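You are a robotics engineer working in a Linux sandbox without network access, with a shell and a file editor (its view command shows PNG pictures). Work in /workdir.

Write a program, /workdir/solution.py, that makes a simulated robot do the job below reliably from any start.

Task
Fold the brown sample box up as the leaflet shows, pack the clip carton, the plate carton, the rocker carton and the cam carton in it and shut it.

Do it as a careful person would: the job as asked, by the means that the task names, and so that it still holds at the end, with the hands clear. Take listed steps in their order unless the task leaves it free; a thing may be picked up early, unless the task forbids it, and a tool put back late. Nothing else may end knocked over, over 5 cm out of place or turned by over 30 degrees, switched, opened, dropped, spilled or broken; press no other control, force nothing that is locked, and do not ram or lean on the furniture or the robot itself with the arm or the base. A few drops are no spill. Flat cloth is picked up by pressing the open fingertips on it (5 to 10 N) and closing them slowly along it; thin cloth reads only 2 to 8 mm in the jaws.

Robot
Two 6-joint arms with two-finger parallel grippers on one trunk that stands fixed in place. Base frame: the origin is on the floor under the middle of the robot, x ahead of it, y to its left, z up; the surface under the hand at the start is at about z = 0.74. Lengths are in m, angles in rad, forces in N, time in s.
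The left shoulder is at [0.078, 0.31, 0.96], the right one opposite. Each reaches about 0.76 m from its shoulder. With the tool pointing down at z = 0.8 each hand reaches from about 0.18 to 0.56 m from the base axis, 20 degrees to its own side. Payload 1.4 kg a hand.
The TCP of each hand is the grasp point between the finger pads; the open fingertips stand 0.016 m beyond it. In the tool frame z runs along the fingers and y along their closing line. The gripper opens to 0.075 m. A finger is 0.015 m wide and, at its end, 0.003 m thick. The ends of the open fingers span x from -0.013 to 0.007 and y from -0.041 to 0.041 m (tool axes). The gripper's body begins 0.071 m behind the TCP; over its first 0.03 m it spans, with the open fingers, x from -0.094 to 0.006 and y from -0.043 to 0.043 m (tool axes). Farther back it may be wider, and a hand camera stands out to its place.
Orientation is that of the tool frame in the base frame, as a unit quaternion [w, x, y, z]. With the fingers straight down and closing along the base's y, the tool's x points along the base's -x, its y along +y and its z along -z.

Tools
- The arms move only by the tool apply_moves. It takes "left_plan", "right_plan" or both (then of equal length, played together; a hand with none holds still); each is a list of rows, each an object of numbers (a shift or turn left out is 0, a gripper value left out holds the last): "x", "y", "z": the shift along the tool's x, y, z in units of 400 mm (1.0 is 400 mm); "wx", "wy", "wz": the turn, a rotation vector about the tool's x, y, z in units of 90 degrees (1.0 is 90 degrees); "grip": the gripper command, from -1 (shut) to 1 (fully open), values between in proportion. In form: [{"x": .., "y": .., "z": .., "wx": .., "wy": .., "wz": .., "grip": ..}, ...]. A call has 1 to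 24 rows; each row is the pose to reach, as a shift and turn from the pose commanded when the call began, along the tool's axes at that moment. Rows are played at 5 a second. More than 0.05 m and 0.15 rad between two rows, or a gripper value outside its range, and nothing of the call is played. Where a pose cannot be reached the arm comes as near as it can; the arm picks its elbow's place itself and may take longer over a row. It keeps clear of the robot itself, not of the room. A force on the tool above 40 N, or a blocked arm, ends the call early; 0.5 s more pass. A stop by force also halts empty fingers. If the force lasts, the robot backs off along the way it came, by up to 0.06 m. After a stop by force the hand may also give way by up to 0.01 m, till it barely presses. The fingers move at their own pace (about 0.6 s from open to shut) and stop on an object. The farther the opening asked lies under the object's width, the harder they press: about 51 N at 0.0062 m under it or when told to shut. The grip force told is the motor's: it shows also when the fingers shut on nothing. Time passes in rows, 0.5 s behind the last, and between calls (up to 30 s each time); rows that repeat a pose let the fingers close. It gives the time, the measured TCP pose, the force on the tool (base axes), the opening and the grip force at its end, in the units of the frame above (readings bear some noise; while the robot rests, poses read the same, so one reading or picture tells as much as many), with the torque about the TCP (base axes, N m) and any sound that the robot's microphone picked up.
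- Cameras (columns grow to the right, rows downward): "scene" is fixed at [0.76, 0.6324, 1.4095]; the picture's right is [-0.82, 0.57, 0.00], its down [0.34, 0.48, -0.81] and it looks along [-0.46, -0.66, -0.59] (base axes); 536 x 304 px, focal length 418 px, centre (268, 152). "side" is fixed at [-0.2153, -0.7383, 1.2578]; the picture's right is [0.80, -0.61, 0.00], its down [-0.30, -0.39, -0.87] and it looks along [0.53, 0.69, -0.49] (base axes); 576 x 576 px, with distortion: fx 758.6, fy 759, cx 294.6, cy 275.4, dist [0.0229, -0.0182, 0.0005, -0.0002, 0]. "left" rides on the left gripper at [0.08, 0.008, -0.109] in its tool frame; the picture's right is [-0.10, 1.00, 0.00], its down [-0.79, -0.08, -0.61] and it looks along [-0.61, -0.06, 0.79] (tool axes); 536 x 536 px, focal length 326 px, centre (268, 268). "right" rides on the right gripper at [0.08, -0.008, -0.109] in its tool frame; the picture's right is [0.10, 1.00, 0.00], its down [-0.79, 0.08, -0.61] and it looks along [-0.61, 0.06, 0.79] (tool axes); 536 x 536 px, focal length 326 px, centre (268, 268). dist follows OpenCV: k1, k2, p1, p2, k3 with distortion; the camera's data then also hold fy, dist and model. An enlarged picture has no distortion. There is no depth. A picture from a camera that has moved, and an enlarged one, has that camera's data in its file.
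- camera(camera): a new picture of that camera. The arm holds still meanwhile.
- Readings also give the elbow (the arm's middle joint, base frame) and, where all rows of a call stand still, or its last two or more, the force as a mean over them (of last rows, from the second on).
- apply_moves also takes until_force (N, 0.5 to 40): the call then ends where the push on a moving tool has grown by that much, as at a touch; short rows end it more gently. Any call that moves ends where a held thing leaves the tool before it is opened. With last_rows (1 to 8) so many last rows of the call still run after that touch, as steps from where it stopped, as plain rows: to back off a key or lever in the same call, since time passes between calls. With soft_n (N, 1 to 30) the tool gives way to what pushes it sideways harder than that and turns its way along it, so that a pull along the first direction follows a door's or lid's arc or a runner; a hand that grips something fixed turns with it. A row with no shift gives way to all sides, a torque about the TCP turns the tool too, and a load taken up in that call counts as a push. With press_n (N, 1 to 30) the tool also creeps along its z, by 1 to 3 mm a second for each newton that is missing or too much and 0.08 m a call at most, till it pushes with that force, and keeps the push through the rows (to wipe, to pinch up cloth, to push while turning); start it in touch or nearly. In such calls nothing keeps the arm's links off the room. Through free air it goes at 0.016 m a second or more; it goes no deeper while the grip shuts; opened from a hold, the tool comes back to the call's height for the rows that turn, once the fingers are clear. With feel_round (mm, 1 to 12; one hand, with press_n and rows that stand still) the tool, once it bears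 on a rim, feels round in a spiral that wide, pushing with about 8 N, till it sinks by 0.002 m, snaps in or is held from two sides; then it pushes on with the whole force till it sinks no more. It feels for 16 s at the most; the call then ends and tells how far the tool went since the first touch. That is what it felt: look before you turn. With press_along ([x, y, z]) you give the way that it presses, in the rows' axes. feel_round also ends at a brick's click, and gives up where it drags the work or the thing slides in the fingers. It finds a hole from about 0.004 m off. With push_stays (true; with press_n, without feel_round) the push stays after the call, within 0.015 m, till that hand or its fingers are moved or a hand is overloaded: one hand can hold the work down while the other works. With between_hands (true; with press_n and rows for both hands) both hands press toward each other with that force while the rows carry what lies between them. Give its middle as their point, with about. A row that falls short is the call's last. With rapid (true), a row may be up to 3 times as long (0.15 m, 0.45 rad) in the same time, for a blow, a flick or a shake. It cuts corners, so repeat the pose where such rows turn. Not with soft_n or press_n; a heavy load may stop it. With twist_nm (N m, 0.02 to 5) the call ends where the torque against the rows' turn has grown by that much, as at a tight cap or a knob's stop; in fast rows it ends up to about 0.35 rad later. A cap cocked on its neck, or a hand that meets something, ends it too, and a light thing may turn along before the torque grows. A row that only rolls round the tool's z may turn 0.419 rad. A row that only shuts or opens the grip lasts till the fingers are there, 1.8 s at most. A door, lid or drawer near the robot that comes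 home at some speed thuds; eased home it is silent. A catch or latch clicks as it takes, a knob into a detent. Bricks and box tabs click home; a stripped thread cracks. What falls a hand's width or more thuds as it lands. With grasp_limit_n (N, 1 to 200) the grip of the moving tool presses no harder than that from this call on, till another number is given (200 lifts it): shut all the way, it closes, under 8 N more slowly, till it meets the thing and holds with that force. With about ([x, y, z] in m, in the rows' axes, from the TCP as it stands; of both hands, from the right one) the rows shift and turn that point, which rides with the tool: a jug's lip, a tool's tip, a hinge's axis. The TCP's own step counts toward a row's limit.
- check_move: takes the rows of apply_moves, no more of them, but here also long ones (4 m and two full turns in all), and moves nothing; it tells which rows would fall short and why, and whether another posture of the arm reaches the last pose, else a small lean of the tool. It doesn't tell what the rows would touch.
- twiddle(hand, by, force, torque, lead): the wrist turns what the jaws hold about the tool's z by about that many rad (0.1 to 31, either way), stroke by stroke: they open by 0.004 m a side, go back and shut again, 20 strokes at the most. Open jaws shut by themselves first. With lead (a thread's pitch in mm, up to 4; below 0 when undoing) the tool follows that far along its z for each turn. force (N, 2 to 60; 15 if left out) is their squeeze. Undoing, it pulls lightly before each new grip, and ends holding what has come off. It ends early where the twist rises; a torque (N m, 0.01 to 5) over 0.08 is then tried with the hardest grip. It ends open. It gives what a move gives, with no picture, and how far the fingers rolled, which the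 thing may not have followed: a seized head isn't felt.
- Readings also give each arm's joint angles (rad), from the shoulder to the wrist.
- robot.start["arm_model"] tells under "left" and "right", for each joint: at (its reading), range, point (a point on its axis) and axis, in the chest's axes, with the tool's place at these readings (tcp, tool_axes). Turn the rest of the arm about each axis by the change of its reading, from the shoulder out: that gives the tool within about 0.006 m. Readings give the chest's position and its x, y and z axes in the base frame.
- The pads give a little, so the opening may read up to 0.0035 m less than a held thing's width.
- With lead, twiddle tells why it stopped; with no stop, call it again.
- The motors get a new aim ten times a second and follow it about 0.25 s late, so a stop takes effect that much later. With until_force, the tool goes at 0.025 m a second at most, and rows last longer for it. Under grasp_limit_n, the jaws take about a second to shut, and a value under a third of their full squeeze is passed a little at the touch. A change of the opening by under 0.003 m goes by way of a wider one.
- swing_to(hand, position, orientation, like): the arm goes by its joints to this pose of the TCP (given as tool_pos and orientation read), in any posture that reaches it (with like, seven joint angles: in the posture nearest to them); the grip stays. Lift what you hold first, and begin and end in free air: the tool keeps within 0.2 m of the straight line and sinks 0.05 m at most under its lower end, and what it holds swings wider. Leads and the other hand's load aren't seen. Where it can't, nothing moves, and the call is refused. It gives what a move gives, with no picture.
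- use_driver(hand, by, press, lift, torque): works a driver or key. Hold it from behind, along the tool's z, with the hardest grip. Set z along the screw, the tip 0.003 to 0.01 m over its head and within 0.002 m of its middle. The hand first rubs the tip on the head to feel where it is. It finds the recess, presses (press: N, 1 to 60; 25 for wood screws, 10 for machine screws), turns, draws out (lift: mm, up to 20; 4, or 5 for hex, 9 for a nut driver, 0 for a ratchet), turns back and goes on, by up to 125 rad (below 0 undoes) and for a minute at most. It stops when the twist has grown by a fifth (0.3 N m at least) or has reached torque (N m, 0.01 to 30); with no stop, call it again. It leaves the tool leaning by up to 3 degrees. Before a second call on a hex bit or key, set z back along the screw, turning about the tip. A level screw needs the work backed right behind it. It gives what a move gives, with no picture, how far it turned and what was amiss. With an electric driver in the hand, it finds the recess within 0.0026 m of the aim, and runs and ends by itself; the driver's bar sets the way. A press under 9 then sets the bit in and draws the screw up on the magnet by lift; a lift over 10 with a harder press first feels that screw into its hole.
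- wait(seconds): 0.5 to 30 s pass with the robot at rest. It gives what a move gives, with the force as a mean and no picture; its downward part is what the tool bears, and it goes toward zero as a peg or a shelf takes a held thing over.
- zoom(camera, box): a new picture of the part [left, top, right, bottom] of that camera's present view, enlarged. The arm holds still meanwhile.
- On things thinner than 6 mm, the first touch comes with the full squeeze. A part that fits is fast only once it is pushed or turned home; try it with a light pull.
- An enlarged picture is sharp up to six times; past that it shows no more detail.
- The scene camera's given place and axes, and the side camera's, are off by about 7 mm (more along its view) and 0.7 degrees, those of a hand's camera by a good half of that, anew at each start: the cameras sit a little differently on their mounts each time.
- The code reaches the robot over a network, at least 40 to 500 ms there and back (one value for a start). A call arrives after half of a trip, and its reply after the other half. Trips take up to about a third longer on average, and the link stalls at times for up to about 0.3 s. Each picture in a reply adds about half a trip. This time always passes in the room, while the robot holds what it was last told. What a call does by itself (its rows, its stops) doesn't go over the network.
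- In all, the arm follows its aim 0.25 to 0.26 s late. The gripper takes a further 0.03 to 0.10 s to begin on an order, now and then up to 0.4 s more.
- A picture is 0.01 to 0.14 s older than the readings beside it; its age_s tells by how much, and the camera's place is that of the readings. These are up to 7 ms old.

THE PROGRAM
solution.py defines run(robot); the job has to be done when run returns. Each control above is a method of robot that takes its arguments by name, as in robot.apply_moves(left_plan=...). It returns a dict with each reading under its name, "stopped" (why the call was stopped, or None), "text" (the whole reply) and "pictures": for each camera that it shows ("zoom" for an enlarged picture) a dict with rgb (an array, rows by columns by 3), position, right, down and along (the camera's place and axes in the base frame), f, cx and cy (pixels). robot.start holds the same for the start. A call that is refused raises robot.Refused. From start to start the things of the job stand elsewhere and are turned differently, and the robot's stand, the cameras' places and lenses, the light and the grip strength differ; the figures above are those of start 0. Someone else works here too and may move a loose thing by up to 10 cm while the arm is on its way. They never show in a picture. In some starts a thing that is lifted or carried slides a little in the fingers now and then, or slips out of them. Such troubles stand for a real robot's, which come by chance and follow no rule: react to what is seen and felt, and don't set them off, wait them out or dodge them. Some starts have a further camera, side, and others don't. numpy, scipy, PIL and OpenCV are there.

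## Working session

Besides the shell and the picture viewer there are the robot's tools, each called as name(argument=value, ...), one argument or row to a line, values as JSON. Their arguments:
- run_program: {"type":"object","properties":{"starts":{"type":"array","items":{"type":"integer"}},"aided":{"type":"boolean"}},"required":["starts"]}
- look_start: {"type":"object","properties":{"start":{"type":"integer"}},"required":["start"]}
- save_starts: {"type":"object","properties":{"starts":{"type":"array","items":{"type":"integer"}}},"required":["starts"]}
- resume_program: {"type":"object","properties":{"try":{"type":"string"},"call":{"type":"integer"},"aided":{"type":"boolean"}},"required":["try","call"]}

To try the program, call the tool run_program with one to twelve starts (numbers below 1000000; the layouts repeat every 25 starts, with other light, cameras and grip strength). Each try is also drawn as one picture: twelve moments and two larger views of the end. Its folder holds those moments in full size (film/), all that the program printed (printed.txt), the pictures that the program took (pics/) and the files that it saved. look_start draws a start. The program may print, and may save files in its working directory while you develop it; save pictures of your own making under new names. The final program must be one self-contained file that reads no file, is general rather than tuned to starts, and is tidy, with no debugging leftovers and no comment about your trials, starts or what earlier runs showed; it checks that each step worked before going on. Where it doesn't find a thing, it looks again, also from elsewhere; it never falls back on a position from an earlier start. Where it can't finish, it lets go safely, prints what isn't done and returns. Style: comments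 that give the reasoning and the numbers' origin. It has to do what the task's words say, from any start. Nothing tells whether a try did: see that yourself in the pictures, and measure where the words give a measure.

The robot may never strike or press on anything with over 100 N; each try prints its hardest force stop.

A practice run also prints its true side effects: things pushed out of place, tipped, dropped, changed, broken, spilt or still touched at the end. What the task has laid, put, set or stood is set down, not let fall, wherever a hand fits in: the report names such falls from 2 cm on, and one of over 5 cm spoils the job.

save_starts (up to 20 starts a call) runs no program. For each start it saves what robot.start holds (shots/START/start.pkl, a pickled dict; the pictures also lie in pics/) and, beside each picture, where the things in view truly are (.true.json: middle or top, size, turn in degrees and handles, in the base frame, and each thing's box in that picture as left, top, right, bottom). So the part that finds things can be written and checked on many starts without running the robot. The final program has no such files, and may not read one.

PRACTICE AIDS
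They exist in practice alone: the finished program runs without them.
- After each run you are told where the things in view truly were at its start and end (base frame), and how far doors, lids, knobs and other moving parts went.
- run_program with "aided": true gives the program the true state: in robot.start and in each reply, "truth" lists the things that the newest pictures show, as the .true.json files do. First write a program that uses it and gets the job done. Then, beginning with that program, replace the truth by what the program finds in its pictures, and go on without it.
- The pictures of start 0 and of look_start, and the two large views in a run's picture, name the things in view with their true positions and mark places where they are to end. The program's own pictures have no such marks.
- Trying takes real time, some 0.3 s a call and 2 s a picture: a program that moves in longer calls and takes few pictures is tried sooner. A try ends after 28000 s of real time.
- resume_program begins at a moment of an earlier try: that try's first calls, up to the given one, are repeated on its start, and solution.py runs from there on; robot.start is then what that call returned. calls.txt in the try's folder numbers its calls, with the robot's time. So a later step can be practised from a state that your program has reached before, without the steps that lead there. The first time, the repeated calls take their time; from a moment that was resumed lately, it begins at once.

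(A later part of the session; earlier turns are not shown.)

```bash
cd /workdir && cat src/65_scene.py && cat src/30_rig.py
```

```text
# ---------------------------------------------------------------- looking

def lookouts(arm):
    """Some thousand postures from which a hand's camera looks down at the table."""
    low, high = (-1.3, -0.6, 0.6, math.pi - 1.1, -0.8, -1.9), (1.3, 1.3, 2.7, math.pi + 0.5, 0.8, 1.9)
    q = np.random.default_rng(0).uniform(low, high, (30000, 6))
    q[:, 3] -= q[:, 1] + q[:, 2]  # what was drawn is the hand's whole pitch
    x, _, z = chain(arm.side, q)[2][:, :3, 3].T
    return q[(joint_room(q) > 0.1) & (x > 0.2) & (z > TABLE + 0.1) & (z < TABLE + 0.42)]


class Scene:
    """What is known of the things on the table."""

    def __init__(self):
        self.ground, self.box, self.folds, self.cartons = Unknown, on_table(0.4, 0, 0), dict(FLAT), {}

    @property
    def packed(self):
        """The cartons that lie in the box, with their poses in its frame."""
        local = {name: inv(self.box) @ carton for name, carton in self.cartons.items()}
        return {name: T for name, T in local.items() if is_locked(self.folds) and lies_inside(T)}

    @property
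    def slots(self):
        """A place in the box for each carton, so that those which are packed lie nearest to theirs."""
        packed, slots = self.packed, [pose(p=np.array((*slot, CARD)) * MM) for slot in SLOTS]
        return min((dict(zip(CARTON_COLOURS, order)) for order in itertools.permutations(slots)),
                   key=lambda places: sum(apart(places[name], carton)[0] for name, carton in packed.items()))

    @property
    def missing(self):
        return [name for name in CARTON_COLOURS if name not in self.cartons]

    @property
    def panels(self):
        return folded(self.box, self.folds)

    @property
    def shape(self):
        return Shape(numbers_of(self.box, self.folds))

    def move_box(self, box):
        self.cartons.update({name: box @ T for name, T in self.packed.items()})
        self.box = box


class Eyes:
    """Takes the hands' cameras to where they see best, and keeps the scene up to date."""

    def __init__(self, mover):
        self.mover, self.arms, self.scene = mover, mover.arms, mover.scene
        self.lookouts = {side: lookouts(arm) for side, arm in self.arms.items()}
        self.alarmed = False

    def picture(self, side):
        picture = self.mover.rig.call("camera", camera=side)["pictures"][side]
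        return View(self.arms[side], self.arms[OTHER[side]], picture)

    def in_sight(self, side, points):
        """For each lookout: which points it has in the clear part of its picture, and where its camera is."""
        arm = self.arms[side]
        cameras = arm.camera_pose(self.lookouts[side])
        pixels, depths = arm.project(cameras, points)
        aside, row = abs(pixels[..., 0] - arm.centre[0]), pixels[..., 1]
        steep = unit(cameras[:, None, :3, 3] - points)[..., 2] > 0.5
        return (depths > 0.1) & (aside < 255) & (row > 12) & (row < FINGERTIP_ROW + aside / 4) & steep, cameras[:, :3, 3]

    def look_from(self, side, merits, target=None):
        """A view from the best lookout that the arm can get to."""
        postures = self.lookouts[side][np.argsort(-merits)[:1500]]
        postures = postures[self.mover.planner.free_room(side, postures, FULL_GAP, alone=True) > 0.025]
        for q in postures[:20]:
            try:
                needed = balls(side, np.linspace(self.arms[side].q, q, 5)[1:], FULL_GAP)
                if target is not None:
                    needed = np.vstack([needed, needed[-1:] + 0.7 * (target - needed[-1, 0])])
                self.mover.make_room(OTHER[side], needed)
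                self.mover.swing(side, q)
                return self.picture(side)
            except Setback:
                self.mover.let_go()
        raise Setback(f"the {side} camera can't get a view")

    def survey(self):
        """Views that together cover all within reach."""
        spots = np.array([(x, y, TABLE) for x in np.arange(0.2, 0.9, 0.05) for y in np.arange(-0.7, 0.75, 0.05)])
        spots = spots[np.hypot(spots[:, 0], np.maximum(abs(spots[:, 1]) - 0.25, 0)) < 0.87]
        views, wanted = [], np.ones(len(spots))
        for side in SIDES * 3:
            self.mover.rig.set_grip(side, 4)
            sight = self.in_sight(side, spots)[0]
            views.append(self.look_from(side, sight @ wanted))
            wanted *= 1 - 0.8 * sample(views[-1].free, views[-1].pixels(spots))
        return views

    def align(self, views, matches):
        """Take the newest views into the calibration, first roughly and then ever more finely."""
        scene, new = self.scene, views[len(matches):]
        for reach in (24, 12, 5, 3):
            shifts = [view.offset(scene.panels, 80) if reach == 24 else 0 for view in new]
            found = [view.match(scene.box, FLAT, reach, shift) for view, shift in zip(new, shifts)]
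            scene.box = calibrate(self.arms, views, matches + found, scene.box, reach / 6)
        matches += found

    def calibrating_views(self):
        """Find the blank, and learn the arms' errors from many views of it."""
        scene, views, matches = self.scene, self.survey(), []
        scene.box, share = find_box(views, FLAT, range(-180, 180, 6))
        if share < 0.3:
            raise Setback("the blank is not in sight")
        self.align(views, matches)
        scene.ground = Ground(views, scene.box, scene.panels)
        rim = np.vstack(scene.panels)[::3]
        for side in SIDES:
            sight, places = self.in_sight(side, rim[rim[:, 0] > 0.17])
            good = np.minimum(sight.mean(1), 0.6) * 20 - 10 * np.maximum(places[:, 2] - TABLE - 0.3, 0)
            for _ in range(10):
                # The less a posture is like the earlier ones, the more it tells.
                novelty = cdist(self.lookouts[side], [view.q for view in views if view.arm.side == side], "seuclidean",
                                V=self.lookouts[side].var(0)).min(1)
                views.append(self.look_from(side, good + novelty))
                self.align(views, matches)
        scene.box = calibrate(self.arms, views, [view.match(scene.box, FLAT, 3) for view in views], scene.box, 0.5)
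        if sum(scene.shape.doubt(view) > 0.2 for view in views) > 1:
            raise Setback("the views of the blank disagree; it may have been moved")
        return views

    def get_bearings(self):
        scene = self.scene
        for arm in self.arms.values():
            arm.set_errors(USUAL_ERRORS)
        views = self.calibrating_views()
        scene.cartons = {name: carton for name in CARTON_COLOURS if (carton := find_carton(views, name, scene.panels)) is not None}
        for name in scene.missing:
            self.search_for(name)
        own_things = scene.panels + [apply(carton, 1.4 * CARTON_CORNERS) for carton in scene.cartons.values()]
        scene.ground = Ground(views, scene.box, own_things)

    def views_of(self, points, most, steepness=2):
        """Ever more views of some points, each from another direction; steepness is the worth of one from straight above."""
        middle, views = points.mean(0), []
        sights = {side: self.in_sight(side, points) for side in SIDES}
        while len(views) < most:
            merits = {}
            for side, (sight, places) in sights.items():
                directions, earlier = unit(places - middle), [-Z] + [unit(view.camera[:3, 3] - middle) for view in views]
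                novelty = np.minimum(cdist(directions, earlier).min(1), 0.7)
                effort = 8 * np.linalg.norm(places - middle, axis=1) + 0.2 * abs(self.lookouts[side] - self.arms[side].q).max(1)
                merits[side] = 10 * sight.mean(1) + 4 * novelty + steepness * directions[:, 2] - effort
            side = max(SIDES, key=lambda side: merits[side].max())
            views.append(self.look_from(side, merits[side], middle))
            yield views

    def look_at_box(self, guesses, unsure):
        """Look from ever more sides until the box's place and the angles of the unsure panels are known."""
        scene = self.scene
        corners = dict(zip(PANELS, scene.shape.placed(SLABS)))
        points = np.vstack([own[::4] for own in corners.values()] + [corners[name] for name in unsure[:1] * 4])
        guesses = [numbers_of(scene.box, scene.folds), *guesses]
        enough = np.r_[0.0012, 0.0012, 0.5, [2.5 if name in unsure[:1] else np.inf for name in PANELS]]
        for views in itertools.islice(self.views_of(points[points[:, 0] > BEAM[1, 0]], 5), 1, None):
            numbers, spread = fit_shape(views, guesses, unsure)
            shape = Shape(numbers)
            doubt = np.mean([shape.doubt(view) for view in views])
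            if doubt < 0.08 and (spread < enough).all():
                break
            if doubt > 0.08:
                guesses += [numbers, numbers_of(find_box(views, shape.folds, numbers[2] + np.arange(-60, 61, 6))[0], shape.folds)]
                unsure = list(dict.fromkeys(unsure + loose(shape.folds)))
        if doubt > 0.25 or spread[:2].max() > 0.004:
            scene.move_box(find_box(self.survey(), scene.folds, range(-180, 180, 6))[0])
            raise Setback("the box doesn't look as it should")
        scene.move_box(shape.box)
        scene.folds = shape.folds
        self.note_cartons(views)

    def note_cartons(self, views):
        """Bring up to date the loose cartons that these views show, and forget those whose places are bare."""
        cartons = self.scene.cartons
        for name in cartons.keys() - self.scene.packed.keys():
            found, spot = find_carton(views, name, self.scene.panels, cartons[name]), apply(cartons[name], CARTON_CORNERS * (0.6, 0.6, 1))
            if found is not None:
                cartons[name] = found
            elif any(view.sees(spot).all() and sample(np.float32(view.table), view.pixels(spot)).mean() > 0.6 for view in views):
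                self.look_at_carton(name)

    def look_inside(self):
        """Bring the packed cartons up to date, if the lid leaves them in sight."""
        if self.scene.folds["back wall"] + self.scene.folds["lid"] < 110:
            for name in self.scene.packed:
                self.look_at_carton(name)

    def look_at_carton(self, name, *other_places):
        """Look for a carton where it should be, then at the other places, then everywhere."""
        scene = self.scene
        for near in (scene.cartons[name], *other_places):
            for views in self.views_of(apply(near, CARTON_CORNERS * (3, 4, 1)), 3, 20 if name in scene.packed else 2):
                if (found := find_carton(views[-1:], name, scene.panels, near)) is not None:
                    scene.cartons[name] = found
                    if name in scene.packed:
                        # Measured from the box in the same view, its place is free of the arm's error.
                        scene.cartons[name] = scene.box @ inv(self.shape_in(views[-1]).box) @ found
                    return
        del scene.cartons[name]
        self.search_for(name)

    def search_for(self, name):
        """Look over the whole table, and closer at whatever has a carton's colour."""
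        for spot in spots_of(self.survey(), name)[:4]:
            near = on_table(*spot, 0)
            for views in self.views_of(apply(near, CARTON_CORNERS * (3, 4, 1)), 2):
                if (found := find_carton(views, name, self.scene.panels, near)) is not None:
                    self.scene.cartons[name] = found
                    return

    def shape_in(self, view):
        """The box, folded about as is known, at the place where one view shows it."""
        folds = self.scene.folds
        give = [4 if name in loose(folds) else 0.01 for name in PANELS]
        return Shape(refine([view], numbers_of(self.scene.box, folds), np.r_[0.008, 0.008, 2, give], (14, 6, 3))[0])

    def box_from(self, side):
        """Where the box lies for a hand that is just above its work. It has to be about where it was seen before."""
        view = self.picture(side)
        shape = self.shape_in(view)
        alarmed = apart(shape.box, self.scene.box)[0] > 0.011 or shape.doubt(view) > 0.15
        # A second alarm right after the box was looked at again is this one view's fault.
        self.alarmed = alarmed and not self.alarmed
        if self.alarmed:
            raise Setback("the box has been moved")
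        return self.scene.box if alarmed else shape.box

    def confirm(self, side, name):
        """Look at a carton from just above, and tell whether it lies near enough to where it was for the plan to hold."""
        scene = self.scene
        carton, found = scene.cartons[name], find_carton([self.picture(side)], name, scene.panels, scene.cartons[name])
        if found is None:
            raise Setback(f"the {name} is gone")
        scene.cartons[name] = min(found, found @ pose(rot(Z * math.pi)), key=lambda T: apart(carton, T)[1])
        return np.less(apart(carton, scene.cartons[name]), (0.012, 12 * DEG)).all()


# ---------------------------------------------------------------- driving the arms

# One pose of a motion: the tool's pose, the opening expected and the one asked for (mm), and the force
# that the hand is to push with (N) at a point of the tool.
Key = namedtuple("Key", "T gap grip force at")


def key(R, point, place, gap, grip=None, force=(0, 0, 0), at=None):
    """The tool turned by R, with its point (mm, tool frame) at a place (mm)."""
    T = pose(R, (np.asarray(place, float) - R @ point) * MM)
    return Key(T, gap, gap if grip is None else grip, np.asarray(force, float),
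               np.asarray(point if at is None else at, float) * MM)


def stacked(keys):
    """Many keys as one whose fields are arrays."""
    return Key(*map(np.array, zip(*keys)))


def raised(k, height):
    """A key lifted by so many mm, with no force."""
    return k._replace(T=pose(p=Z * height * MM) @ k.T, force=np.zeros(3))


def facing(camera_side, lean=0.0, toward=None):
    """Tool axes with the fingers down and the camera toward a bearing, the hand leaning toward another."""
    x = heading(camera_side)
    tipped = rot(np.cross(Z, heading(camera_side if toward is None else toward)) * lean * DEG)
    return tipped @ np.array([x, np.cross(-Z, x), -Z]).T


def foremost(points, direction):
    """The point that lies farthest in a direction, or the mean of those within a millimetre or so of it."""
    weights = np.exp(points @ direction - (points @ direction).max())
    return weights @ points / weights.sum()


def lowest_corner(R, gap):
    return foremost(np.array([(x, s * (gap / 2 + 1.5), TIP) for x in (-7, 7) for s in (-1, 1)]), -R[2])


def finger_points(R, gap, height):
    """Points along the fingers' outer edges (mm, tool frame), up to so far above their lowest one."""
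    back = np.arange(0, 60, 2)
    points = np.vstack([np.c_[x, s * (gap / 2 + 2 + 0.2 * back), TIP - back] for x in (7 + 0 * back, -8 - 0.78 * back) for s in (-1, 1)])
    return points[points @ R[2] < (points @ R[2]).min() + height]


# An arm's errors, in rad and m. Rows: the joints' offsets, their sag per N m of load, the pose of the arm's stand,
# and that of the camera's mount. This type of arm leans back by a degree, and its wrist's joints are the soft ones.
USUAL_ERRORS = np.array([[0] * 6, [0, 0.6, 0.4, 8, 15, 15], [0, -18, 0, 0, 0, -1], [0] * 6]) / 1000
ERROR_SPREAD = np.array([[6, 16, 16, 36, 30, 40], [1, 1, 2, 5, 15, 70], [8, 6, 4, 2, 2, 2.5], [7, 6, 6, 3, 3, 6]]) / 1000


class Arm:
    """What is known of one arm: its last command, and how its true pose differs from the one it reads."""

    def __init__(self, side, start):
        self.side = side
        # The readings count some of the left arm's joints the other way, and have a dummy in third place.
        self.signs = np.array((-1, 1, 1, 1, -1, -1) if side == "left" else (1,) * 6)
        self.zeros = np.array((0, 0, 0, 0, math.pi / 2, 0))
        self.home = joints_for(side, pose(facing(180), ARM_BASE[side] + (0.3, 0, -0.11)))
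        self.set_errors(USUAL_ERRORS)
        self.read(start)
        self.command, self.grip = self.reading, self.gap
        picture = start["pictures"][side]
        axes = rot(rotvec(np.array([picture["right"], picture["down"], picture["along"]]).T))
        self.mount = inv(self.reading) @ pose(axes, picture["position"])
        self.focal, self.centre = picture["f"], np.array([picture["cx"], picture["cy"]]) - 0.5

    def read(self, reply):
        if self.side + "_joint angles" in reply:
            self.q = (np.delete(reply[self.side + "_joint angles"], 2) - self.zeros) * self.signs
            self.reading = chain(self.side, self.q)[2]
            self.gap = reply[self.side + "_opening"] / MM
            self.squeeze = reply[self.side + "_gripper_force"]
            self.force = np.array(reply[self.side + "_contact_force"])

    def set_errors(self, errors):
        """The stand's error counts from the home posture, where the robot's own readings are nearly right."""
        self.errors, self.stand = errors, np.eye(4)
        read, bent = chain(self.side, self.home)[2], self.true_pose(self.home)
        self.stand = pose(p=read[:3, 3]) @ nudge(errors[2]) @ pose(p=-bent[:3, 3])

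    def true_pose(self, q):
        offset, sag = self.errors[:2]
        return self.stand @ chain(self.side, q + offset + sag * weight_torques(self.side, q))[2]

    def camera_pose(self, q):
        return self.true_pose(q) @ self.mount @ nudge(self.errors[3])

    def project(self, camera, points):
        """Pixels and depths of points, seen from one pose of the hand's camera or from each of many."""
        local = (points - camera[..., None, :3, 3]) @ camera[..., :3, :3]
        return self.centre + self.focal * local[..., :2] / np.maximum(local[..., 2:], 0.01), local[..., 2]

    @property
    def pose(self):
        return self.true_pose(self.q)

    @property
    def balls(self):
        return balls(self.side, joints_for(self.side, self.pose), self.gap)

    def aim(self, frame, k):
        """The joint angles to command so that the tool truly takes a key and pushes as it says."""
        offset, sag = self.errors[:2]
        T = inv(self.stand) @ frame @ k.T
        q = joints_for(self.side, T)
        push = wind_up(self.side, q, k.force @ frame[:3, :3].T, dot(T[..., :3, :3], k.at[..., None, :]) + T[..., :3, 3])
        return q - offset - sag * weight_torques(self.side, q) + push


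class Rig:
    """The robot's calls. Rows count from the commanded pose, so that pose is kept track of here."""

    def __init__(self, robot):
        self.robot = robot
        self.arms = {side: Arm(side, robot.start) for side in SIDES}
        self.clicks = 0

    def call(self, name, **arguments):
        try:
            reply = getattr(self.robot, name)(**arguments)
        except self.robot.Refused as refusal:
            raise Setback(f"{name} was refused: {refusal}") from None
        for arm in self.arms.values():
            arm.read(reply)
        self.clicks += sum(line.count("click") for line in reply["text"].splitlines() if line.startswith("heard"))
        return reply

    def check(self, sides, reply, patient=False):
        """Give up after a stop, unless card has only slid between the jaws."""
        if reply["stopped"]:
            for arm in map(self.arms.get, sides):
                arm.command, arm.grip = arm.reading, min(arm.grip, arm.gap)
            if not (patient and "left the tool" in reply["text"]):
                raise Setback(reply["stopped"])

    def swing(self, side, q):
        """Go through free air by the joints. The pose is absolute, which also rights the tracked command."""
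        arm, T = self.arms[side], chain(side, q)[2]
        x, y, z, w = Rotation.from_matrix(T[:3, :3]).as_quat().tolist()
        try:
            reply = self.call("swing_to", hand=side, position=T[:3, 3].tolist(), orientation=[w, x, y, z],
                              like=np.insert(q * arm.signs + arm.zeros, 2, 0).tolist())
        except Setback:
            self.play({side: [(T, arm.grip) for T in chain(side, np.linspace(arm.q, q, 12)[1:])[2]]}, 30)
        else:
            arm.command = T
            self.check([side], reply)

    def play(self, targets, pace, **options):
        """Take one hand or both through commanded poses with their openings, at most pace mm a row."""
        def rows_needed(A, a, B, b):
            distance, angle = apart(A, B)
            return math.ceil(max(distance / MM / pace, angle / 0.12, abs(b - a) / pace / 2, 1) - 0.001)

        def row(arm, T, grip):
            D = inv(arm.command) @ T
            numbers = np.r_[D[:3, 3] / 0.4, rotvec(D[:3, :3]) / (90 * DEG), np.clip(2 * grip / FULL_GAP - 1, -1, 1)]
            return dict(zip(("x", "y", "z", "wx", "wy", "wz", "grip"), numbers.tolist()))

        def paced(moments):
            for before, after in zip(moments, moments[1:]):
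                legs = [(*a, *b) for a, b in zip(before, after)]
                n = max(rows_needed(*leg) for leg in legs)
                yield from ([(blend(A, B, i / n), a + (b - a) * i / n) for A, a, B, b in legs] for i in range(1, n + 1))

        arms, ahead, stops = [self.arms[side] for side in targets], list(zip(*targets.values())), 0
        while ahead:
            now = [(arm.command, arm.grip) for arm in arms]
            ahead = list(paced([now, *ahead]))
            plans = {arm.side + "_plan": [row(arm, *aim) for aim in track] for arm, track in zip(arms, zip(*ahead[:24]))}
            reply = self.call("apply_moves", **plans, **options)
            # A call whose reply names a row has ended before that row.
            played = min(map(int, re.findall(r"\brow (\d+)", reply["text"])), default=25) - 1
            for arm, aim in zip(arms, [now, *ahead[:played]][-1]):
                arm.command, arm.grip = aim
            stops += bool(reply["stopped"])
            self.check(targets, reply, stops < 4)
            if "short by" in reply["text"]:
                # A command that is cut short by a little only takes a little off the push.
                if max(apart(arm.command, T)[0] for arm, (T, _) in zip(arms, ahead[-1])) < 0.02:
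                    return
                raise Setback("a hand fell short")
            del ahead[:played]

    def go(self, frame, keys, pace=25, **options):
        """Take each hand that is named through its keys."""
        targets = {side: [(chain(side, self.arms[side].aim(frame, k))[2], k.grip) for k in own] for side, own in keys.items()}
        self.play(targets, pace, **options)

    def set_grip(self, side, grip):
        arm = self.arms[side]
        if abs(arm.grip - grip) > 3:
            self.play({side: [(arm.command, grip)]}, 40)
```

```bash
cd /workdir && cat src/50_steps.py | head -330
```

```text
# ---------------------------------------------------------------- the folding steps

def stays(bent):
    """Where a crease comes to rest after it was bent so far: it gives back 24 degrees and a good quarter of the rest."""
    return max(0.0, 0.73 * (bent - 24))


def jaw_axes(out, sense, tilt, lean):
    """Tool axes for jaws that close across a crease. out leads from the inner finger to the outer one; tilt
    raises the outer finger; lean turns the hand about the closing line, toward its camera."""
    y, z = sense * (out * cos(tilt) + Z * sin(tilt)), out * sin(tilt) - Z * cos(tilt)
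    return np.array([np.cross(y, z), y, z]).T @ rot(-Y * lean * DEG)


class Step:
    """A piece of work on the box: its folds before, those that change, the ways to do it and the help it needs."""

    moves = np.eye(4)[None]  # where the step takes its keys along to, in the box frame
    keeps_off = BEHIND_FINGERS  # the balls that must not meet the box
    final = True  # whether it is to take its panel all the way
    sprung = {}  # where the card springs back to if it doesn't catch

    def __init__(self, name, folds, result, choice, helps=()):
        self.name, self.folds, self.result, self.choice, self.helps = name, dict(folds), result, choice, helps

    def ways(self, *styles):
        return Choice([self.way(*style)._replace(style=style) for style in itertools.product(*styles)])


class Pinch(Step):
    """Bend a panel at the blank's rim with one hand.

    The inner fingertip pins the blank behind the crease while the outer one presses on the panel's edge.
    Tilting the hand about the inner tip then lifts the edge by friction. From a panel that already stands
    high enough, shutting the jaws goes on to fold it over. A flat panel takes three pinches.
    """

    PRESS = 22  # N; with less the inner tip slides

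    def __init__(self, folds, name):
        panel, angle, crease = PANELS[name], max(0, folds[name]), PANELS[name].crease
        if name == "inner wall":
            angle, crease = angle + folds["wall top"], PANELS["wall top"].crease
        self.out, self.length, self.angle = panel.out, panel.edge - crease, angle
        self.middle = panel.out * crease + (-205 * Y if "wing" in name else 0)
        self.rise = self.length * sin(angle)
        self.inset = min(31 if angle < 10 else 52, FULL_GAP - 5 - self.length * cos(angle))
        self.tilt = 30 if angle > 10 or self.length > 40 else 27
        # From a lower start the edge meets the rubber pad too squarely to slide along it.
        self.folding = angle > 29 and name != "inner wall"
        self.bent = self.tilt + self.span(self.tilt)[0]
        self.final = name == "inner wall" or self.folding and (self.inset >= 42 or "flap" in name)
        if self.folding:
            # A short inset leaves the fingertip no lever. At 135 degrees a side's ears run into the blank.
            # The flap has to stay springy, since only its push on the inner wall keeps the lid shut.
            self.bent = 105 if "flap" in name else 125 if self.inset < 42 else 152 if "side" in name else 178
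        ways = self.ways((1, -1), (0, 8, 16))
        result = {name: min(stays(135) if "side" in name else 90, stays(self.bent))}
        super().__init__(name, folds, {"wall top": 16} if name == "inner wall" else result, ways)

    def span(self, tilt):
        """The angle between panel and closing line, and the opening, while the edge sticks to the finger."""
        steep = math.asin(min(0.9, (self.rise + self.inset * sin(tilt)) / self.length)) / DEG
        steep = max(steep, self.angle)
        return steep, self.length * cos(steep) + self.inset * cos(tilt)

    def way(self, sense, lean):
        def at(tilt, gap, press=0, grip=None, pull=0, share=0, height=CARD):
            tip = np.array([7 if lean else 0, -sense * gap / 2, TIP])
            return key(jaw_axes(self.out, sense, tilt, lean), tip, self.middle - self.inset * self.out + height * Z,
                       gap, grip, -press * Z - pull * self.out, tip + share * sense * gap * Y)

        # At a flat panel the outer tip goes down onto the table, a card's thickness lower, and bears some of the press.
        low, share = (-2.3, 0.12) if self.angle < 10 else (0, 0)
        first, last = self.span(0)[1], self.span(self.tilt)[1]
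        phases = {
            "above": [at(low, FULL_GAP, height=70)],
            "near": [at(low, FULL_GAP, height=max(15, self.rise + 10))],
            "press": [at(low, FULL_GAP), at(low, FULL_GAP, 6, share=share), at(low, FULL_GAP, self.PRESS, share=share)],
            "grip": [at(low, gap, self.PRESS, share=share) for gap in np.arange(70, first, -5)]
            + [at(low, first, self.PRESS, first - 10, 3, share)] * 3,
            "lift": [at(tilt, self.span(tilt)[1], self.PRESS, self.span(tilt)[1] - 20, 5 - 5 * tilt / self.tilt)
                     for tilt in np.linspace(low + 5, self.tilt, 6)],
        }
        if self.folding:
            # Once the panel lies flat on the outer finger, that finger's tip goes round the crease with it.
            def beyond(angle, pull):
                radius = self.inset * sin(self.tilt)
                ahead, up = self.inset + radius * cos(angle), radius * sin(angle)
                gap = math.hypot(ahead, up)
                return at(math.atan2(up, ahead) / DEG, gap, self.PRESS, gap - 2, pull, -0.3 * cos(angle))

            shutting = np.linspace(last - 15, self.inset * cos(self.tilt), 4)
            fold = [at(self.tilt, gap, self.PRESS, gap - 3, 5) for gap in shutting]
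            fold += [beyond(angle, 6 * sin(angle)) for angle in np.linspace(90 + self.tilt, self.bent, 5)]
            phases["fold"] = fold + fold[-1:] * 7 + [at(self.tilt, gap, self.PRESS) for gap in (last - 10, last, last + 5)]
        phases["open"] = [at(self.tilt, FULL_GAP, self.PRESS / 2)]
        phases["leave"] = [at(self.tilt, FULL_GAP, height=15), at(10, FULL_GAP, height=75)]
        return Way(phases, lean * 4e-4)

    def run(self, hands):
        hands.go("near")
        hands.go("press", 5)
        # A flat edge needs a hard squeeze to stick to the finger; later on that would only shift the blank.
        hands.go("grip", 40, grasp_limit_n=18 if self.angle < 10 else 9)
        hands.go("lift", 40)
        if self.folding:
            hands.go("fold", 40, grasp_limit_n=20)
        hands.go("open", 6)
        hands.go("leave")


@functools.lru_cache
def holds(ear):
    """Ways to grip an ear's side at its other end and to press it on the table."""
    away, across, ways = -PANELS[ear].out, PANELS[PANELS[ear].parent].out, []
    for sense, lean in itertools.product((1, -1), (-15, 0, 15, 28, 40)):
        R = rot(np.cross(Z, across) * Ear.SIDE_LEAN * DEG) @ facing(bearing(sense * away), lean, bearing(away))
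        fingers = (finger_points(R, 3, 22) - (0, 0, TIP)) @ R.T
        place = (64 - (fingers @ away).max()) * away + (HALF_BASE + 2.5) * across + 25 * Z
        wide, shut = (key(R, (0, 0, TIP), place, *jaws) for jaws in ((40,), (3, 0, -8 * Z)))
        ways.append(Way({"above": [raised(wide, 60)], "down": [shut]}, abs(lean) * 1e-4))
    return Choice(ways)


class Ear(Step):
    """Sweep an ear round with the shut fingers. The other hand holds the side, which is limp and would only tip."""

    SIDE_LEAN = 6  # degrees outward, which keeps the ear's lower edge off the blank
    HEIGHT = 18  # of the fingertips

    def __init__(self, folds, name):
        panel = PANELS[name]
        self.along, self.across = panel.out, PANELS[panel.parent].out
        self.corner = (HALF_BASE + 3) * self.across + panel.crease * self.along
        self.radius, self.first = panel.edge - panel.crease - 18, min(folds[name], 80) - 22
        # A back ear has to rest quite square, or the back wall jams under it; for that it is laid flat on its side.
        # A front ear that rests beyond square would be in the inner wall's way.
        self.last = 172 if "back" in name else 150
        ways = self.ways(range(0, 360, 45), [(0, 0), *itertools.product((20, 35), range(0, 360, 45))])
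        result = {name: 92 if "back" in name else 85, panel.parent: folds[panel.parent]}
        super().__init__(name, folds, result, ways, [Help(holds(name), None, [folds], BEHIND_FINGERS)])

    def ray(self, angle):
        return self.along * cos(angle) - self.across * sin(angle)

    def way(self, camera_side, leaning):
        R = facing(camera_side, *leaning)
        tip, points = lowest_corner(R, 4), finger_points(R, 4, WALL + 3 - self.HEIGHT)

        def at(angle, push=0):
            ahead = self.ray(angle + 90)
            touch = foremost(points, ahead @ R)
            place = self.corner + self.radius * self.ray(angle) - CARD / 2 * ahead + (self.HEIGHT + (touch - tip) @ R[2]) * Z
            return key(R, touch, place, 4, force=push * ahead)

        sweep = [at(angle, 1.5) for angle in np.linspace(self.first + 22, self.last, 11)]
        # Fingers that pass close to the ear's crease catch on the side's end.
        clear = min(np.hypot(*(apply(k.T, points * MM) / MM - self.corner).T[:2]).min() for k in sweep[2:8])
        return Way({
            "above": [raised(at(self.first), 60)],
            "down": [at(self.first)],
            "sweep": sweep + [at(self.last, 2.5)] * 4,
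            "leave": [at(140), at(115), raised(at(100), 60)],
        }, leaning[0] * 2e-4 + abs(heading(camera_side) @ self.across) * 0.003 + max(0, 22 - clear) * 1e-3)

    def run(self, hands):
        hands.go("down", 15)
        hands.go("sweep", 6)
        hands.go("leave", 15)


class Roll(Step):
    """Raise the front wall, roll the inner wall over the ears and press it home, while the other hand pins the base.

    The shut fingers get under the inner wall's lifted edge and take it up. Then the jaws open, the
    inner tip pushing the inner wall down while the outer one backs the front wall, and shut on both.
    """

    REACH = 36  # mm from the inner wall's crease to the fingertip; with less, the wall top would bend instead
    sprung = {"front wall": 50, "wall top": 38, "inner wall": 68}

    def __init__(self, folds):
        self.wall, self.bent = folds["front wall"], folds["wall top"] + folds["inner wall"]
        ways = self.ways((1, -1), (5, 15, 28), (-35, -25), (48, 20, -35))
        result = {name: 90 for name in PANELS if "front" in name or "side" in name or name in self.sprung}
        # The fingertips' long side lies across the wall's top, so that they can't miss it.
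        styles = itertools.product((-130, -110, -90, -70, -50, 50, 70, 90, 110, 130), range(-45, 46, 15), (-62, 62))
        seats = [pressing(facing(camera_side, lean, 0), (0, 0, TIP), (x, HALF_BASE - 2, WALL + 4), 30, abs(lean) * 2e-4)
                 for camera_side, lean, x in styles]
        shapes = [folds] + [{**FLAT, "front wall": 92, "wall top": top} for top in (30, 60, 90)]
        helps = [Help(pins(((0, -30, CARD), (0, -15, CARD))), None, shapes), Help(Choice(seats), ["held"], [FLAT])]
        super().__init__("front wall", {**folds, **dict.fromkeys(self.sprung, 0)}, result, ways, helps)

    def way(self, sense, lean, under, aside):
        def at(ahead, height, tilt, gap=3, force=(0, 0), grip=None):
            return key(jaw_axes(Y, sense, tilt, lean), (7, -sense * gap / 2, TIP), (-sense * aside, HALF_BASE + ahead, height),
                       gap, grip, (0, *force))

        def beneath(wall, bent, reach):
            """Where the fingertip is when its back bears the inner wall; wall and wall top measure 52 mm."""
            ahead, height, _ = 52 * heading(wall) + reach * heading(wall + bent) + 3 * heading(wall + bent - 90)
            return ahead, max(height + CARD / 2, 4)

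        def rising(wall, bent, reach, gap, push=2.5):
            """The inner wall gives by 18 degrees under the push; the fingertip trails, so it aims well inside the edge."""
            ahead, height = beneath(wall, max(bent, self.bent + min(18, wall - self.wall)), reach)
            return at(ahead, height, under, gap, push * unit((-height, ahead)))

        def rolled(angle, press, short=0):
            """The inner tip on the inner wall, which points so far below the level; the outer tip stays put."""
            ahead, height = -4 - self.REACH * cos(angle) - 4 * sin(angle), 54 - (self.REACH + 4) * sin(angle)
            gap = math.hypot(2 - ahead, height - 20)
            return at(ahead, height, math.atan2(20 - height, max(2 - ahead, 25)) / DEG, gap, (1.5 * cos(angle), -press), gap - short)

        if self.wall < 30 or self.bent < 50:
            start = beneath(self.wall - 12, self.bent, 32)
            down = at(max(beneath(self.wall, self.bent, WALL)[0] + 14, start[0]), start[1], under)
            # The jaws open wide early, so that the outer tip comes at the front wall from outside and not from above.
            raising = [at(*start, under)] + [rising(wall, 0, np.interp(wall, (30, 82), (24, 28)), np.interp(wall, (25, 65), (3, FULL_GAP)))
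                                             for wall in np.linspace(self.wall, 82, 10)]
            over = [rising(87, 58, 30, FULL_GAP, 3), rising(87, 76, 33, 62, 3)]
        else:
            # After a roll that did not lock, the inner wall is too limp to lift by; the outer tip stands the wall up.
            down, raising = at(-20, 64, -35, FULL_GAP), [at(-45, 70, -35, FULL_GAP, (-2.5, 0)), at(-59, 77, -35, FULL_GAP, (-5, 0))]
            over = [at(-42, 70, -40, 57, (-5, 0))]
        return Way({
            "above": [raised(down, 65)],
            "down": [down],
            "raise": raising,
            "over": over + [at(-34, 58, under, 50, (0, -4))],
            # A front wall that is pushed past square turns the ears under the inner wall, so the push leans outward.
            "tuck": [at(-38, 42, -30, 50, (1.2, -5))] * 2,
            "close": [rolled(30, 6), rolled(40, 7)],
            "push": [rolled(50, 8, 3), rolled(60, 8, 4), rolled(60, 8, 4)],
            "shut": [rolled(75, 8, 6), rolled(90, 8, 10), rolled(90, 8, 12), rolled(90, 8, 12)],
            "held": [at(-8.5, 22, 3, 10, (0, -4), 0)] * 2,
            "eased": [at(-13.5, 22, 3, 15)] * 2,
            "open": [at(-40, 22, 0, FULL_GAP)],
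            "leave": [at(-40, 50, 0, FULL_GAP), at(-20, 100, 0, FULL_GAP)],
        }, abs(lean - 15) * 2e-4 + (under + 35) * 3e-4)

    def run(self, hands):
        hands.go("down")
        hands.go("raise", 10)
        hands.go("over", 8)
        hands.expect_at("over", 16)
        hands.go("tuck", 5)
        hands.expect_at("tuck", 21)
        hands.go("close", 4, grasp_limit_n=10)
        for _ in range(3):
            hands.go("push", 4, grasp_limit_n=25)
            hands.go("shut", 4, grasp_limit_n=200)
            if hands.miss("shut")[2] < 12:
                break
        hands.expect_gap(6)
        hands.go("held", 4, grasp_limit_n=25)
        # The tabs only click into their slots under a hard push from above, and while the jaws squeeze lightly.
        for phase, squeeze in (("held", 9), ("held", 5), ("held", 16), ("eased", 9), ("held", 7), ("eased", 9)):
            if not hands.clicked:
                hands.let_up()
                hands.go(phase, 4, grasp_limit_n=squeeze)
                hands.press(1)
        hands.dismiss("open", "leave")
        hands.go("open", 6)
        hands.go("leave")


def lid_point(back, lid, along, inward=0.0):
    """Where a point lies (y, z in mm) that is so far along the lid from its crease and so far off its inner face."""
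    total = back + lid
    return np.array([-HALF_BASE - WALL * cos(back) - along * cos(total) + inward * sin(total),
                     CARD / 2 + WALL * sin(back) + along * sin(total) + inward * cos(total)])


class LiftLid(Step):
    """Lift the lid by a wing, held so lightly that it swivels between the pads, so that it stays off the table."""

    UP = 68

    def __init__(self, folds):
        self.back = folds["back wall"]
        ways = self.ways((1, -1), (90, -90), (18, 30))
        helps = [Help(pins(((-30, 15, CARD), (30, 15, CARD))), None, [{**folds, "back wall": up} for up in (0, 10, 20, 30, self.UP + 5)])]
        super().__init__("back wall", folds, {"back wall": 20}, ways, helps)

    def way(self, wing, camera_side, lean):
        def at(angle, gap, pull=0):
            R = facing(camera_side, lean * angle / self.UP, 90)
            return key(R, (0, 0, 8), (wing * 72.3, *lid_point(angle, 0, 95, 22)), gap, gap if gap > 3 else 0,
                       pull * (Z * cos(angle) + Y * sin(angle)))

        return Way({
            "above": [raised(at(self.back, 45), 60)],
            "down": [at(self.back, 45)],
            "grip": [at(self.back, 3)] * 3,
            "lift": [at(angle, 3, 2) for angle in np.linspace(self.back + 5, self.UP, 9)] + [at(self.UP, 3, 2)] * 10,
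            "lower": [at(angle, 3) for angle in np.linspace(self.UP - 8, 25, 4)],
            "open": [at(25, 45)],
            "leave": [raised(at(25, 45), 55)],
        }, lean * 2e-4)

    def run(self, hands):
        hands.go("down")
        hands.go("grip", 6, grasp_limit_n=10)
        hands.go("lift")
        hands.go("lower")
        hands.go("open", 10)
        hands.go("leave")


class Shut(Step):
    """Stand the back wall up and lay the lid over, its wings inside the sides and its flap inside the inner wall.

    The flap stands out too far to go in by itself. So while the rear fingertip takes the lid down, the front one
    pushes the flap back, and no farther than need be: only its spring against the inner wall keeps the lid shut.
    """

    sprung = {"back wall": 52, "lid": 54, "lid flap": 45}
    HALF_SHUT = {"back wall": 90, "lid": 54}

    def __init__(self, folds):
        self.back, self.lid, self.flap = folds["back wall"], folds["lid"], folds["lid flap"]
        self.along, self.push = 109, 3.0  # mm from the lid's crease to the rear fingertip, and N on the flap
        # From the flap's crease to the front fingertip, which slides up a flat flap; the rest goes in ahead of it.
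        self.reach = 22 + 0.6 * np.clip(56 - self.flap, 0, 15)
        # The light box would slide and tip, so the other hand holds it down: first by a side's top edge, with
        # the fingertips' long side across it so that they can't miss it, and then by an end of the front wall.
        styles = itertools.product((-25, 0, 25), (0, 180), (25, 35, 45, 55), (-HALF_BASE, HALF_BASE), (35, 50))
        rim = [pressing(facing(turn + flip, lean, turn + 90), lowest_corner(facing(flip, lean, 90), 4), (x, y, WALL + 1.5), 13, y * 1e-4)
```

```bash
cd /workdir && sed -n 330,575p src/50_steps.py
```

```text
        rim = [pressing(facing(turn + flip, lean, turn + 90), lowest_corner(facing(flip, lean, 90), 4), (x, y, WALL + 1.5), 13, y * 1e-4)
               for turn, flip, lean, x, y in styles]
        ends = []
        for end, camera_side, lean, aside in itertools.product((-1, 1), range(0, 360, 15), (20, 35, 50), (0, 30, 60, 90)):
            R = facing(camera_side, lean, 90 - end * aside)
            toward_flap = ((lowest_corner(R, 4) - finger_points(R, 4, 15)) @ R[0] * end).max()
            ends.append(pressing(R, lowest_corner(R, 4), (end * 67, HALF_BASE - 3, WALL + 3), 20, toward_flap * 1e-3 + abs(R[2, 0]) * 0.01))
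        shapes = [{**folds, **self.HALF_SHUT}]
        helps = [Help(Choice(rim), ("above", "down", "raise", "wings"), shapes, BEHIND_FINGERS),
                 Help(Choice(ends), ("lower", "catch", "curl", "tuck", "enter"), shapes, BEHIND_FINGERS)]
        result = {"lid": 90, "back wall": 90, "lid flap": 85}
        super().__init__("lid", {**folds, **result}, result, self.ways((1, -1), (5, 20, 30), (-40, -20)), helps)

    def way(self, sense, lean, under):
        def cage(back, lid, push, depth=25, off=2, gap=60):
            """The lid's end with its flap loosely between the jaws, its edge on the rear finger's pad."""
            total = back + lid
            R = jaw_axes(-Y, sense, np.clip(total - 105, under, 0), lean)
            return key(R, (0, sense * (gap / 2 - off), TIP - depth), (0, *lid_point(back, lid, LID)), gap,
                       force=push * (Y * sin(total) + Z * cos(total)))

        def on_top(lid, press, pull=0, tilt=0, gap=FULL_GAP, along=self.along):
            """The rear fingertip on the lid. Under a pull the back wall leans until the wings meet the ears."""
            leaning = 6 * (pull > 0)
            return key(jaw_axes(-Y, sense, tilt, lean), (7, sense * gap / 2, TIP), (0, *lid_point(90 - leaning, lid + leaning, along, -2)),
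                       gap, force=-press * Z - pull * Y)

        def roof(lid, flap, press=1.8, pull=0, along=self.along):
            """The front fingertip on the flap, too."""
            ahead = LID - along + self.reach * cos(flap) + 2 * sin(flap)
            inward = 2 + self.reach * sin(flap) - 2 * cos(flap)
            return on_top(lid, press, pull, math.atan2(inward, ahead) / DEG + lid - 90, math.hypot(ahead, inward), along)

        def behind(back, push, off=0):
            """The shut fingers on the lid, close to its crease."""
            return key(jaw_axes(-Y, sense, -45, lean), (7, 0, TIP), (0, *lid_point(back, self.lid, 12, -4 - off)), 4,
                       force=push * (Y * sin(back + 25) + Z * cos(back + 25)))

        # The wings only get past the back ears while the back wall is pushed quite upright.
        if self.lid < 25:
            above = raised(cage(self.back, self.lid, 0, -45, 15, FULL_GAP), 25)
            down = [cage(self.back, self.lid, 0, depth, 15, FULL_GAP) for depth in (-25, 25)]
            raising = [cage(angle, self.lid, 1.3) for angle in np.linspace(self.back, 90, 9)]
            raising += [cage(90, 10, 1.8), cage(90, 18, 1.8, gap=66), on_top(24, 1, -1.8, along=114)]
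            wings = [on_top(lid, 2.4 * sin(lid), -0.8 - 1.4 * cos(lid)) for lid in (30, 38, 46, 54, 60)]
        else:
            # A lid that has sprung open again is bent already. Pushed at its end, it would come down too early.
            above, down = raised(behind(self.back, 0, 35), 45), [behind(self.back, 0, 12)]
            raising = [behind(angle, push) for angle, push in np.linspace((self.back, 1), (90, 3.5), 6)]
            wings = [on_top(60, press, -0.9 * press, -40, gap, along) for press, gap, along in np.linspace((3.5, 4, 25), (2, FULL_GAP, 109), 6)]
        slid = self.along - 8  # the rear tip slides back as the flap gives
        return Way({
            "above": [above],
            "down": down,
            "raise": raising,
            "wings": wings,
            "lower": [on_top(66, 2, -0.5, -15)],
            "catch": [roof(66, flap) for flap in np.linspace(self.flap - 15, 72, 4)],
            "curl": [roof(66, 94, 2.5, self.push, slid)] * 3,
            "tuck": [roof(lid, 94, 3.3, self.push, slid) for lid in (70, 75, 80, 80, 80)],
            "enter": [roof(81, 86, 3.5, 0.5, slid), on_top(83, 3.5, 0.1, 5, 59, slid), on_top(84, 3.5, 0.1, -8, 68, slid)],
            # The front tip lands on the wall's top, which keeps the lid from being pushed in too deep.
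            "home": [on_top(90, 5, 0, -2, 56, slid)] * 5,
            "leave": [on_top(90, 0, 0, -2, 56, slid), raised(on_top(90, 0, along=70), 90), raised(on_top(90, 0, along=30), 160)],
        }, lean * 2e-4 + (under + 40) * 3e-4)

    def run(self, hands):
        hands.expect_at("down", 22, helping=True)
        hands.go("down", 15)
        hands.go("raise", 15)
        hands.go("wings", 6, grasp_limit_n=15)
        hands.expect_at("wings", 14)
        self.along += hands.miss("wings") @ (0, sin(60), cos(60))
        hands.revise()
        hands.go("lower", 6)
        hands.mover.scene.folds.update(self.HALF_SHUT)
        hands.press(1)
        hands.expect_at("down", 28, helping=True)
        hands.go("catch", 6)
        self.insist(hands, "curl", lambda ahead, high: ahead > 3)
        self.insist(hands, "tuck", lambda ahead, high: ahead > -4 and high > 5)
        hands.go("enter", 6)
        hands.dismiss("home", "leave")
        hands.go("home", 6)
        hands.go("leave")

    def insist(self, hands, phase, is_short):
        """Push ever harder on the flap for as long as the hand stops short."""
        for _ in range(5):
            hands.go(phase, 6)
            if not is_short(*hands.miss(phase)[1:]):
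                break
            self.push += 1
            hands.revise()


# ---------------------------------------------------------------- moving things

class Carry(Step):
    """Take a carton from one pose to another, both in the box frame."""

    def __init__(self, folds, name, source, target):
        self.source, self.target = source, target
        super().__init__(name, folds, {}, self.ways((0, 90, 180, 270), (0, 180), (-15, 0, 15, 30, 45)))

    def way(self, turn, flip, lean):
        width = CARTON[0 if turn % 180 else 1]

        def at(carton, yaw, gap, grip=None, press=0):
            return key(carton[:3, :3] @ facing(yaw, lean), (0, 0, TIP - 6), carton[:3, 3] / MM + 11 * Z, gap, grip, -press * Z)

        take, put = at(self.source, turn, width, 0), at(self.target, turn + flip, width, 0)
        wide, loose = at(self.source, turn, width + (12 if lies_inside(self.source) else 20)), at(self.target, turn + flip, width + 7)
        return Way({
            "above": [raised(wide, 70)],
            "down": [wide],
            "grip": [take] * 3,
            "lift": [raised(take, 75)],
            "over": [raised(put, 75)],
            "near": [raised(put, 30)],
            "lower": [raised(put, 8), at(self.target, turn + flip, width, 0, 2)],
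            "open": [loose],
            "leave": [raised(loose, 70)],
        }, abs(lean) * 2e-4 + (0.015 if turn % 180 else 0))

    def run(self, hands):
        self.source = hands.carton
        hands.revise()
        hands.go("above")
        hands.go("down", 15)
        hands.expect_at("down", 11)
        hands.go("grip", 6, grasp_limit_n=25)
        hands.go("lift", 15)
        hands.expect_gap(CARTON[1] - 5)
        try:
            hands.swing("over")
            hands.expect_gap(CARTON[1] - 5)
            if lies_inside(self.target):
                hands.frame = hands.eyes.box_from(hands.side)
            hands.go("near", 12)
            hands.make_up_for("near")
            hands.go("lower", 8)
            hands.expect_at("lower", 12)
        except Setback:
            if hands.rig.arms[hands.side].gap > 15:
                hands.go("over", 15)
                hands.frame = hands.mover.scene.box
                hands.swing("lift")
                hands.go("grip", 8)
            raise
        hands.go("open")
        hands.go("leave", 15)


class Drag(Step):
    """Draw a carton that is too far off to be gripped nearer, under the fingertips of the outstretched hand."""

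    keeps_off = ALL_BALLS

    def __init__(self, folds, name, source, spot, box):
        self.source, self.target, self.box = source, pose(source[:3, :3], (*spot[:2], source[2, 3])), box
        self.moves = np.array([np.eye(4), self.target @ inv(source)])
        ways = self.ways(SIDES, (-12, 0, 12), (-105, -85, -65, 65, 85, 105), (35, 48, 55, 60, 64), (9, 7, 5))
        super().__init__(name, folds, {}, ways)

    def way(self, side, aside, camera_side, lean, press):
        home = bearing(apply(inv(self.box), ARM_BASE[side]) - self.source[:3, 3])
        R = facing(home + aside + camera_side, lean, home + aside)
        return pressing(R, lowest_corner(R, 4), self.source[:3, 3] / MM + CARTON[2] * Z, press, lean * 1e-4 + (9 - press) * 0.01, Z)

    def run(self, hands):
        hands.frame = hands.frame @ pose(p=(hands.carton - self.source)[:3, 3])
        hands.drag()


class Slide(Step):
    """Slide the blank over the table under a fingertip of each hand: the pads grip card twice as well as the table does."""

    keeps_off = ALL_BALLS

    def __init__(self, folds, move):
        self.moves = np.array([np.eye(4), move])
        # The arms trail by some millimetres, so only fingertips that are far apart can turn the blank.
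        front, rear = ((145, 100), (-150, -95, -215, -40)) if folds["front wall"] + folds["wall top"] < 8 else ((20, -25), (-150, -215))
        front, rear = (pins(tuple((0, y, CARD) for y in ys), 9) for ys in (front, rear))
        super().__init__("box", folds, {}, front, [Help(rear, None, [folds])])

    def run(self, hands):
        hands.drag()


class Shift(Step):
    """Slide the box over the table, held by a side that stands. A squeeze on the front wall would lift its tabs out."""

    STANDING = 58

    def __init__(self, folds, move):
        self.moves, self.folds = np.array([np.eye(4), move]), folds
        sides = [name for name in ("left side", "right side") if folds[name] > self.STANDING]
        super().__init__("box", folds, {}, self.ways(sides, (-25, 0, 25), (1, -1), (0, 15, 30)))

    def way(self, side, along, sense, lean):
        out, angle = PANELS[side].out, self.folds[side]
        up, opening = (31, 24) if is_locked(self.folds) else (25, 32)  # the inner finger has to miss any cartons
        place = (HALF_BASE + up * cos(angle)) * out + along * Y + (CARD / 2 + up * sin(angle)) * Z
        wide, shut = (key(jaw_axes(out, sense, angle - 90, lean), (0, 0, TIP), place, *gap) for gap in ((opening,), (3, 0)))
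        return Way({"above": [raised(wide, 60)], "down": [wide], "grip": [shut] * 3, "leave": [wide] * 3 + [raised(wide, 60)]},
                   lean * 2e-4)

    def run(self, hands):
        hands.go("down", 15)
        hands.go("grip", 6, grasp_limit_n=25)
        hands.take_along({hands.side: hands.plan.way.phases["grip"][0]})
        hands.go("leave", 10)


def next_fold(folds, slack):
    """The leaflet's next step for a box that is folded so far; None once it is shut.

    slack tells for each panel how many degrees it may stay short, since it has not got further in earlier tries.
    """
    def short(wanted):
        return next((name for name, angle in wanted.items() if folds[name] < angle - slack[name]), None)

    if folds["back wall"] < 12:
        if max(folds[name] for name in PANELS if "ear" in name) < 25 and (name := short({"right side": 77, "left side": 77})):
            return Pinch(folds, name)
        if name := short({"left back ear": 85, "right back ear": 85}):
            return Ear(folds, name)
    if folds["front wall"] < 15:
        if name := short({"left front ear": 74, "right front ear": 74}):
            return Ear(folds, name)
        if folds["front wall"] + folds["wall top"] + folds["inner wall"] < 15 - slack["inner wall"] / 1.5:
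            return Pinch(folds, "inner wall")
    if not is_locked(folds):
        return Roll(folds)
    if folds["back wall"] < 12:
        name = short({"right lid wing": 83, "left lid wing": 83, "lid flap": 48})
        return Pinch(folds, name) if name else LiftLid(folds)
    return None if is_shut(folds) else Shut(folds)


def agenda(folds, slack):
    """All the steps that are left, if each goes as planned."""
    step = next_fold(folds, slack)
    return [step] + agenda({**folds, **step.result}, slack) if step else []
```

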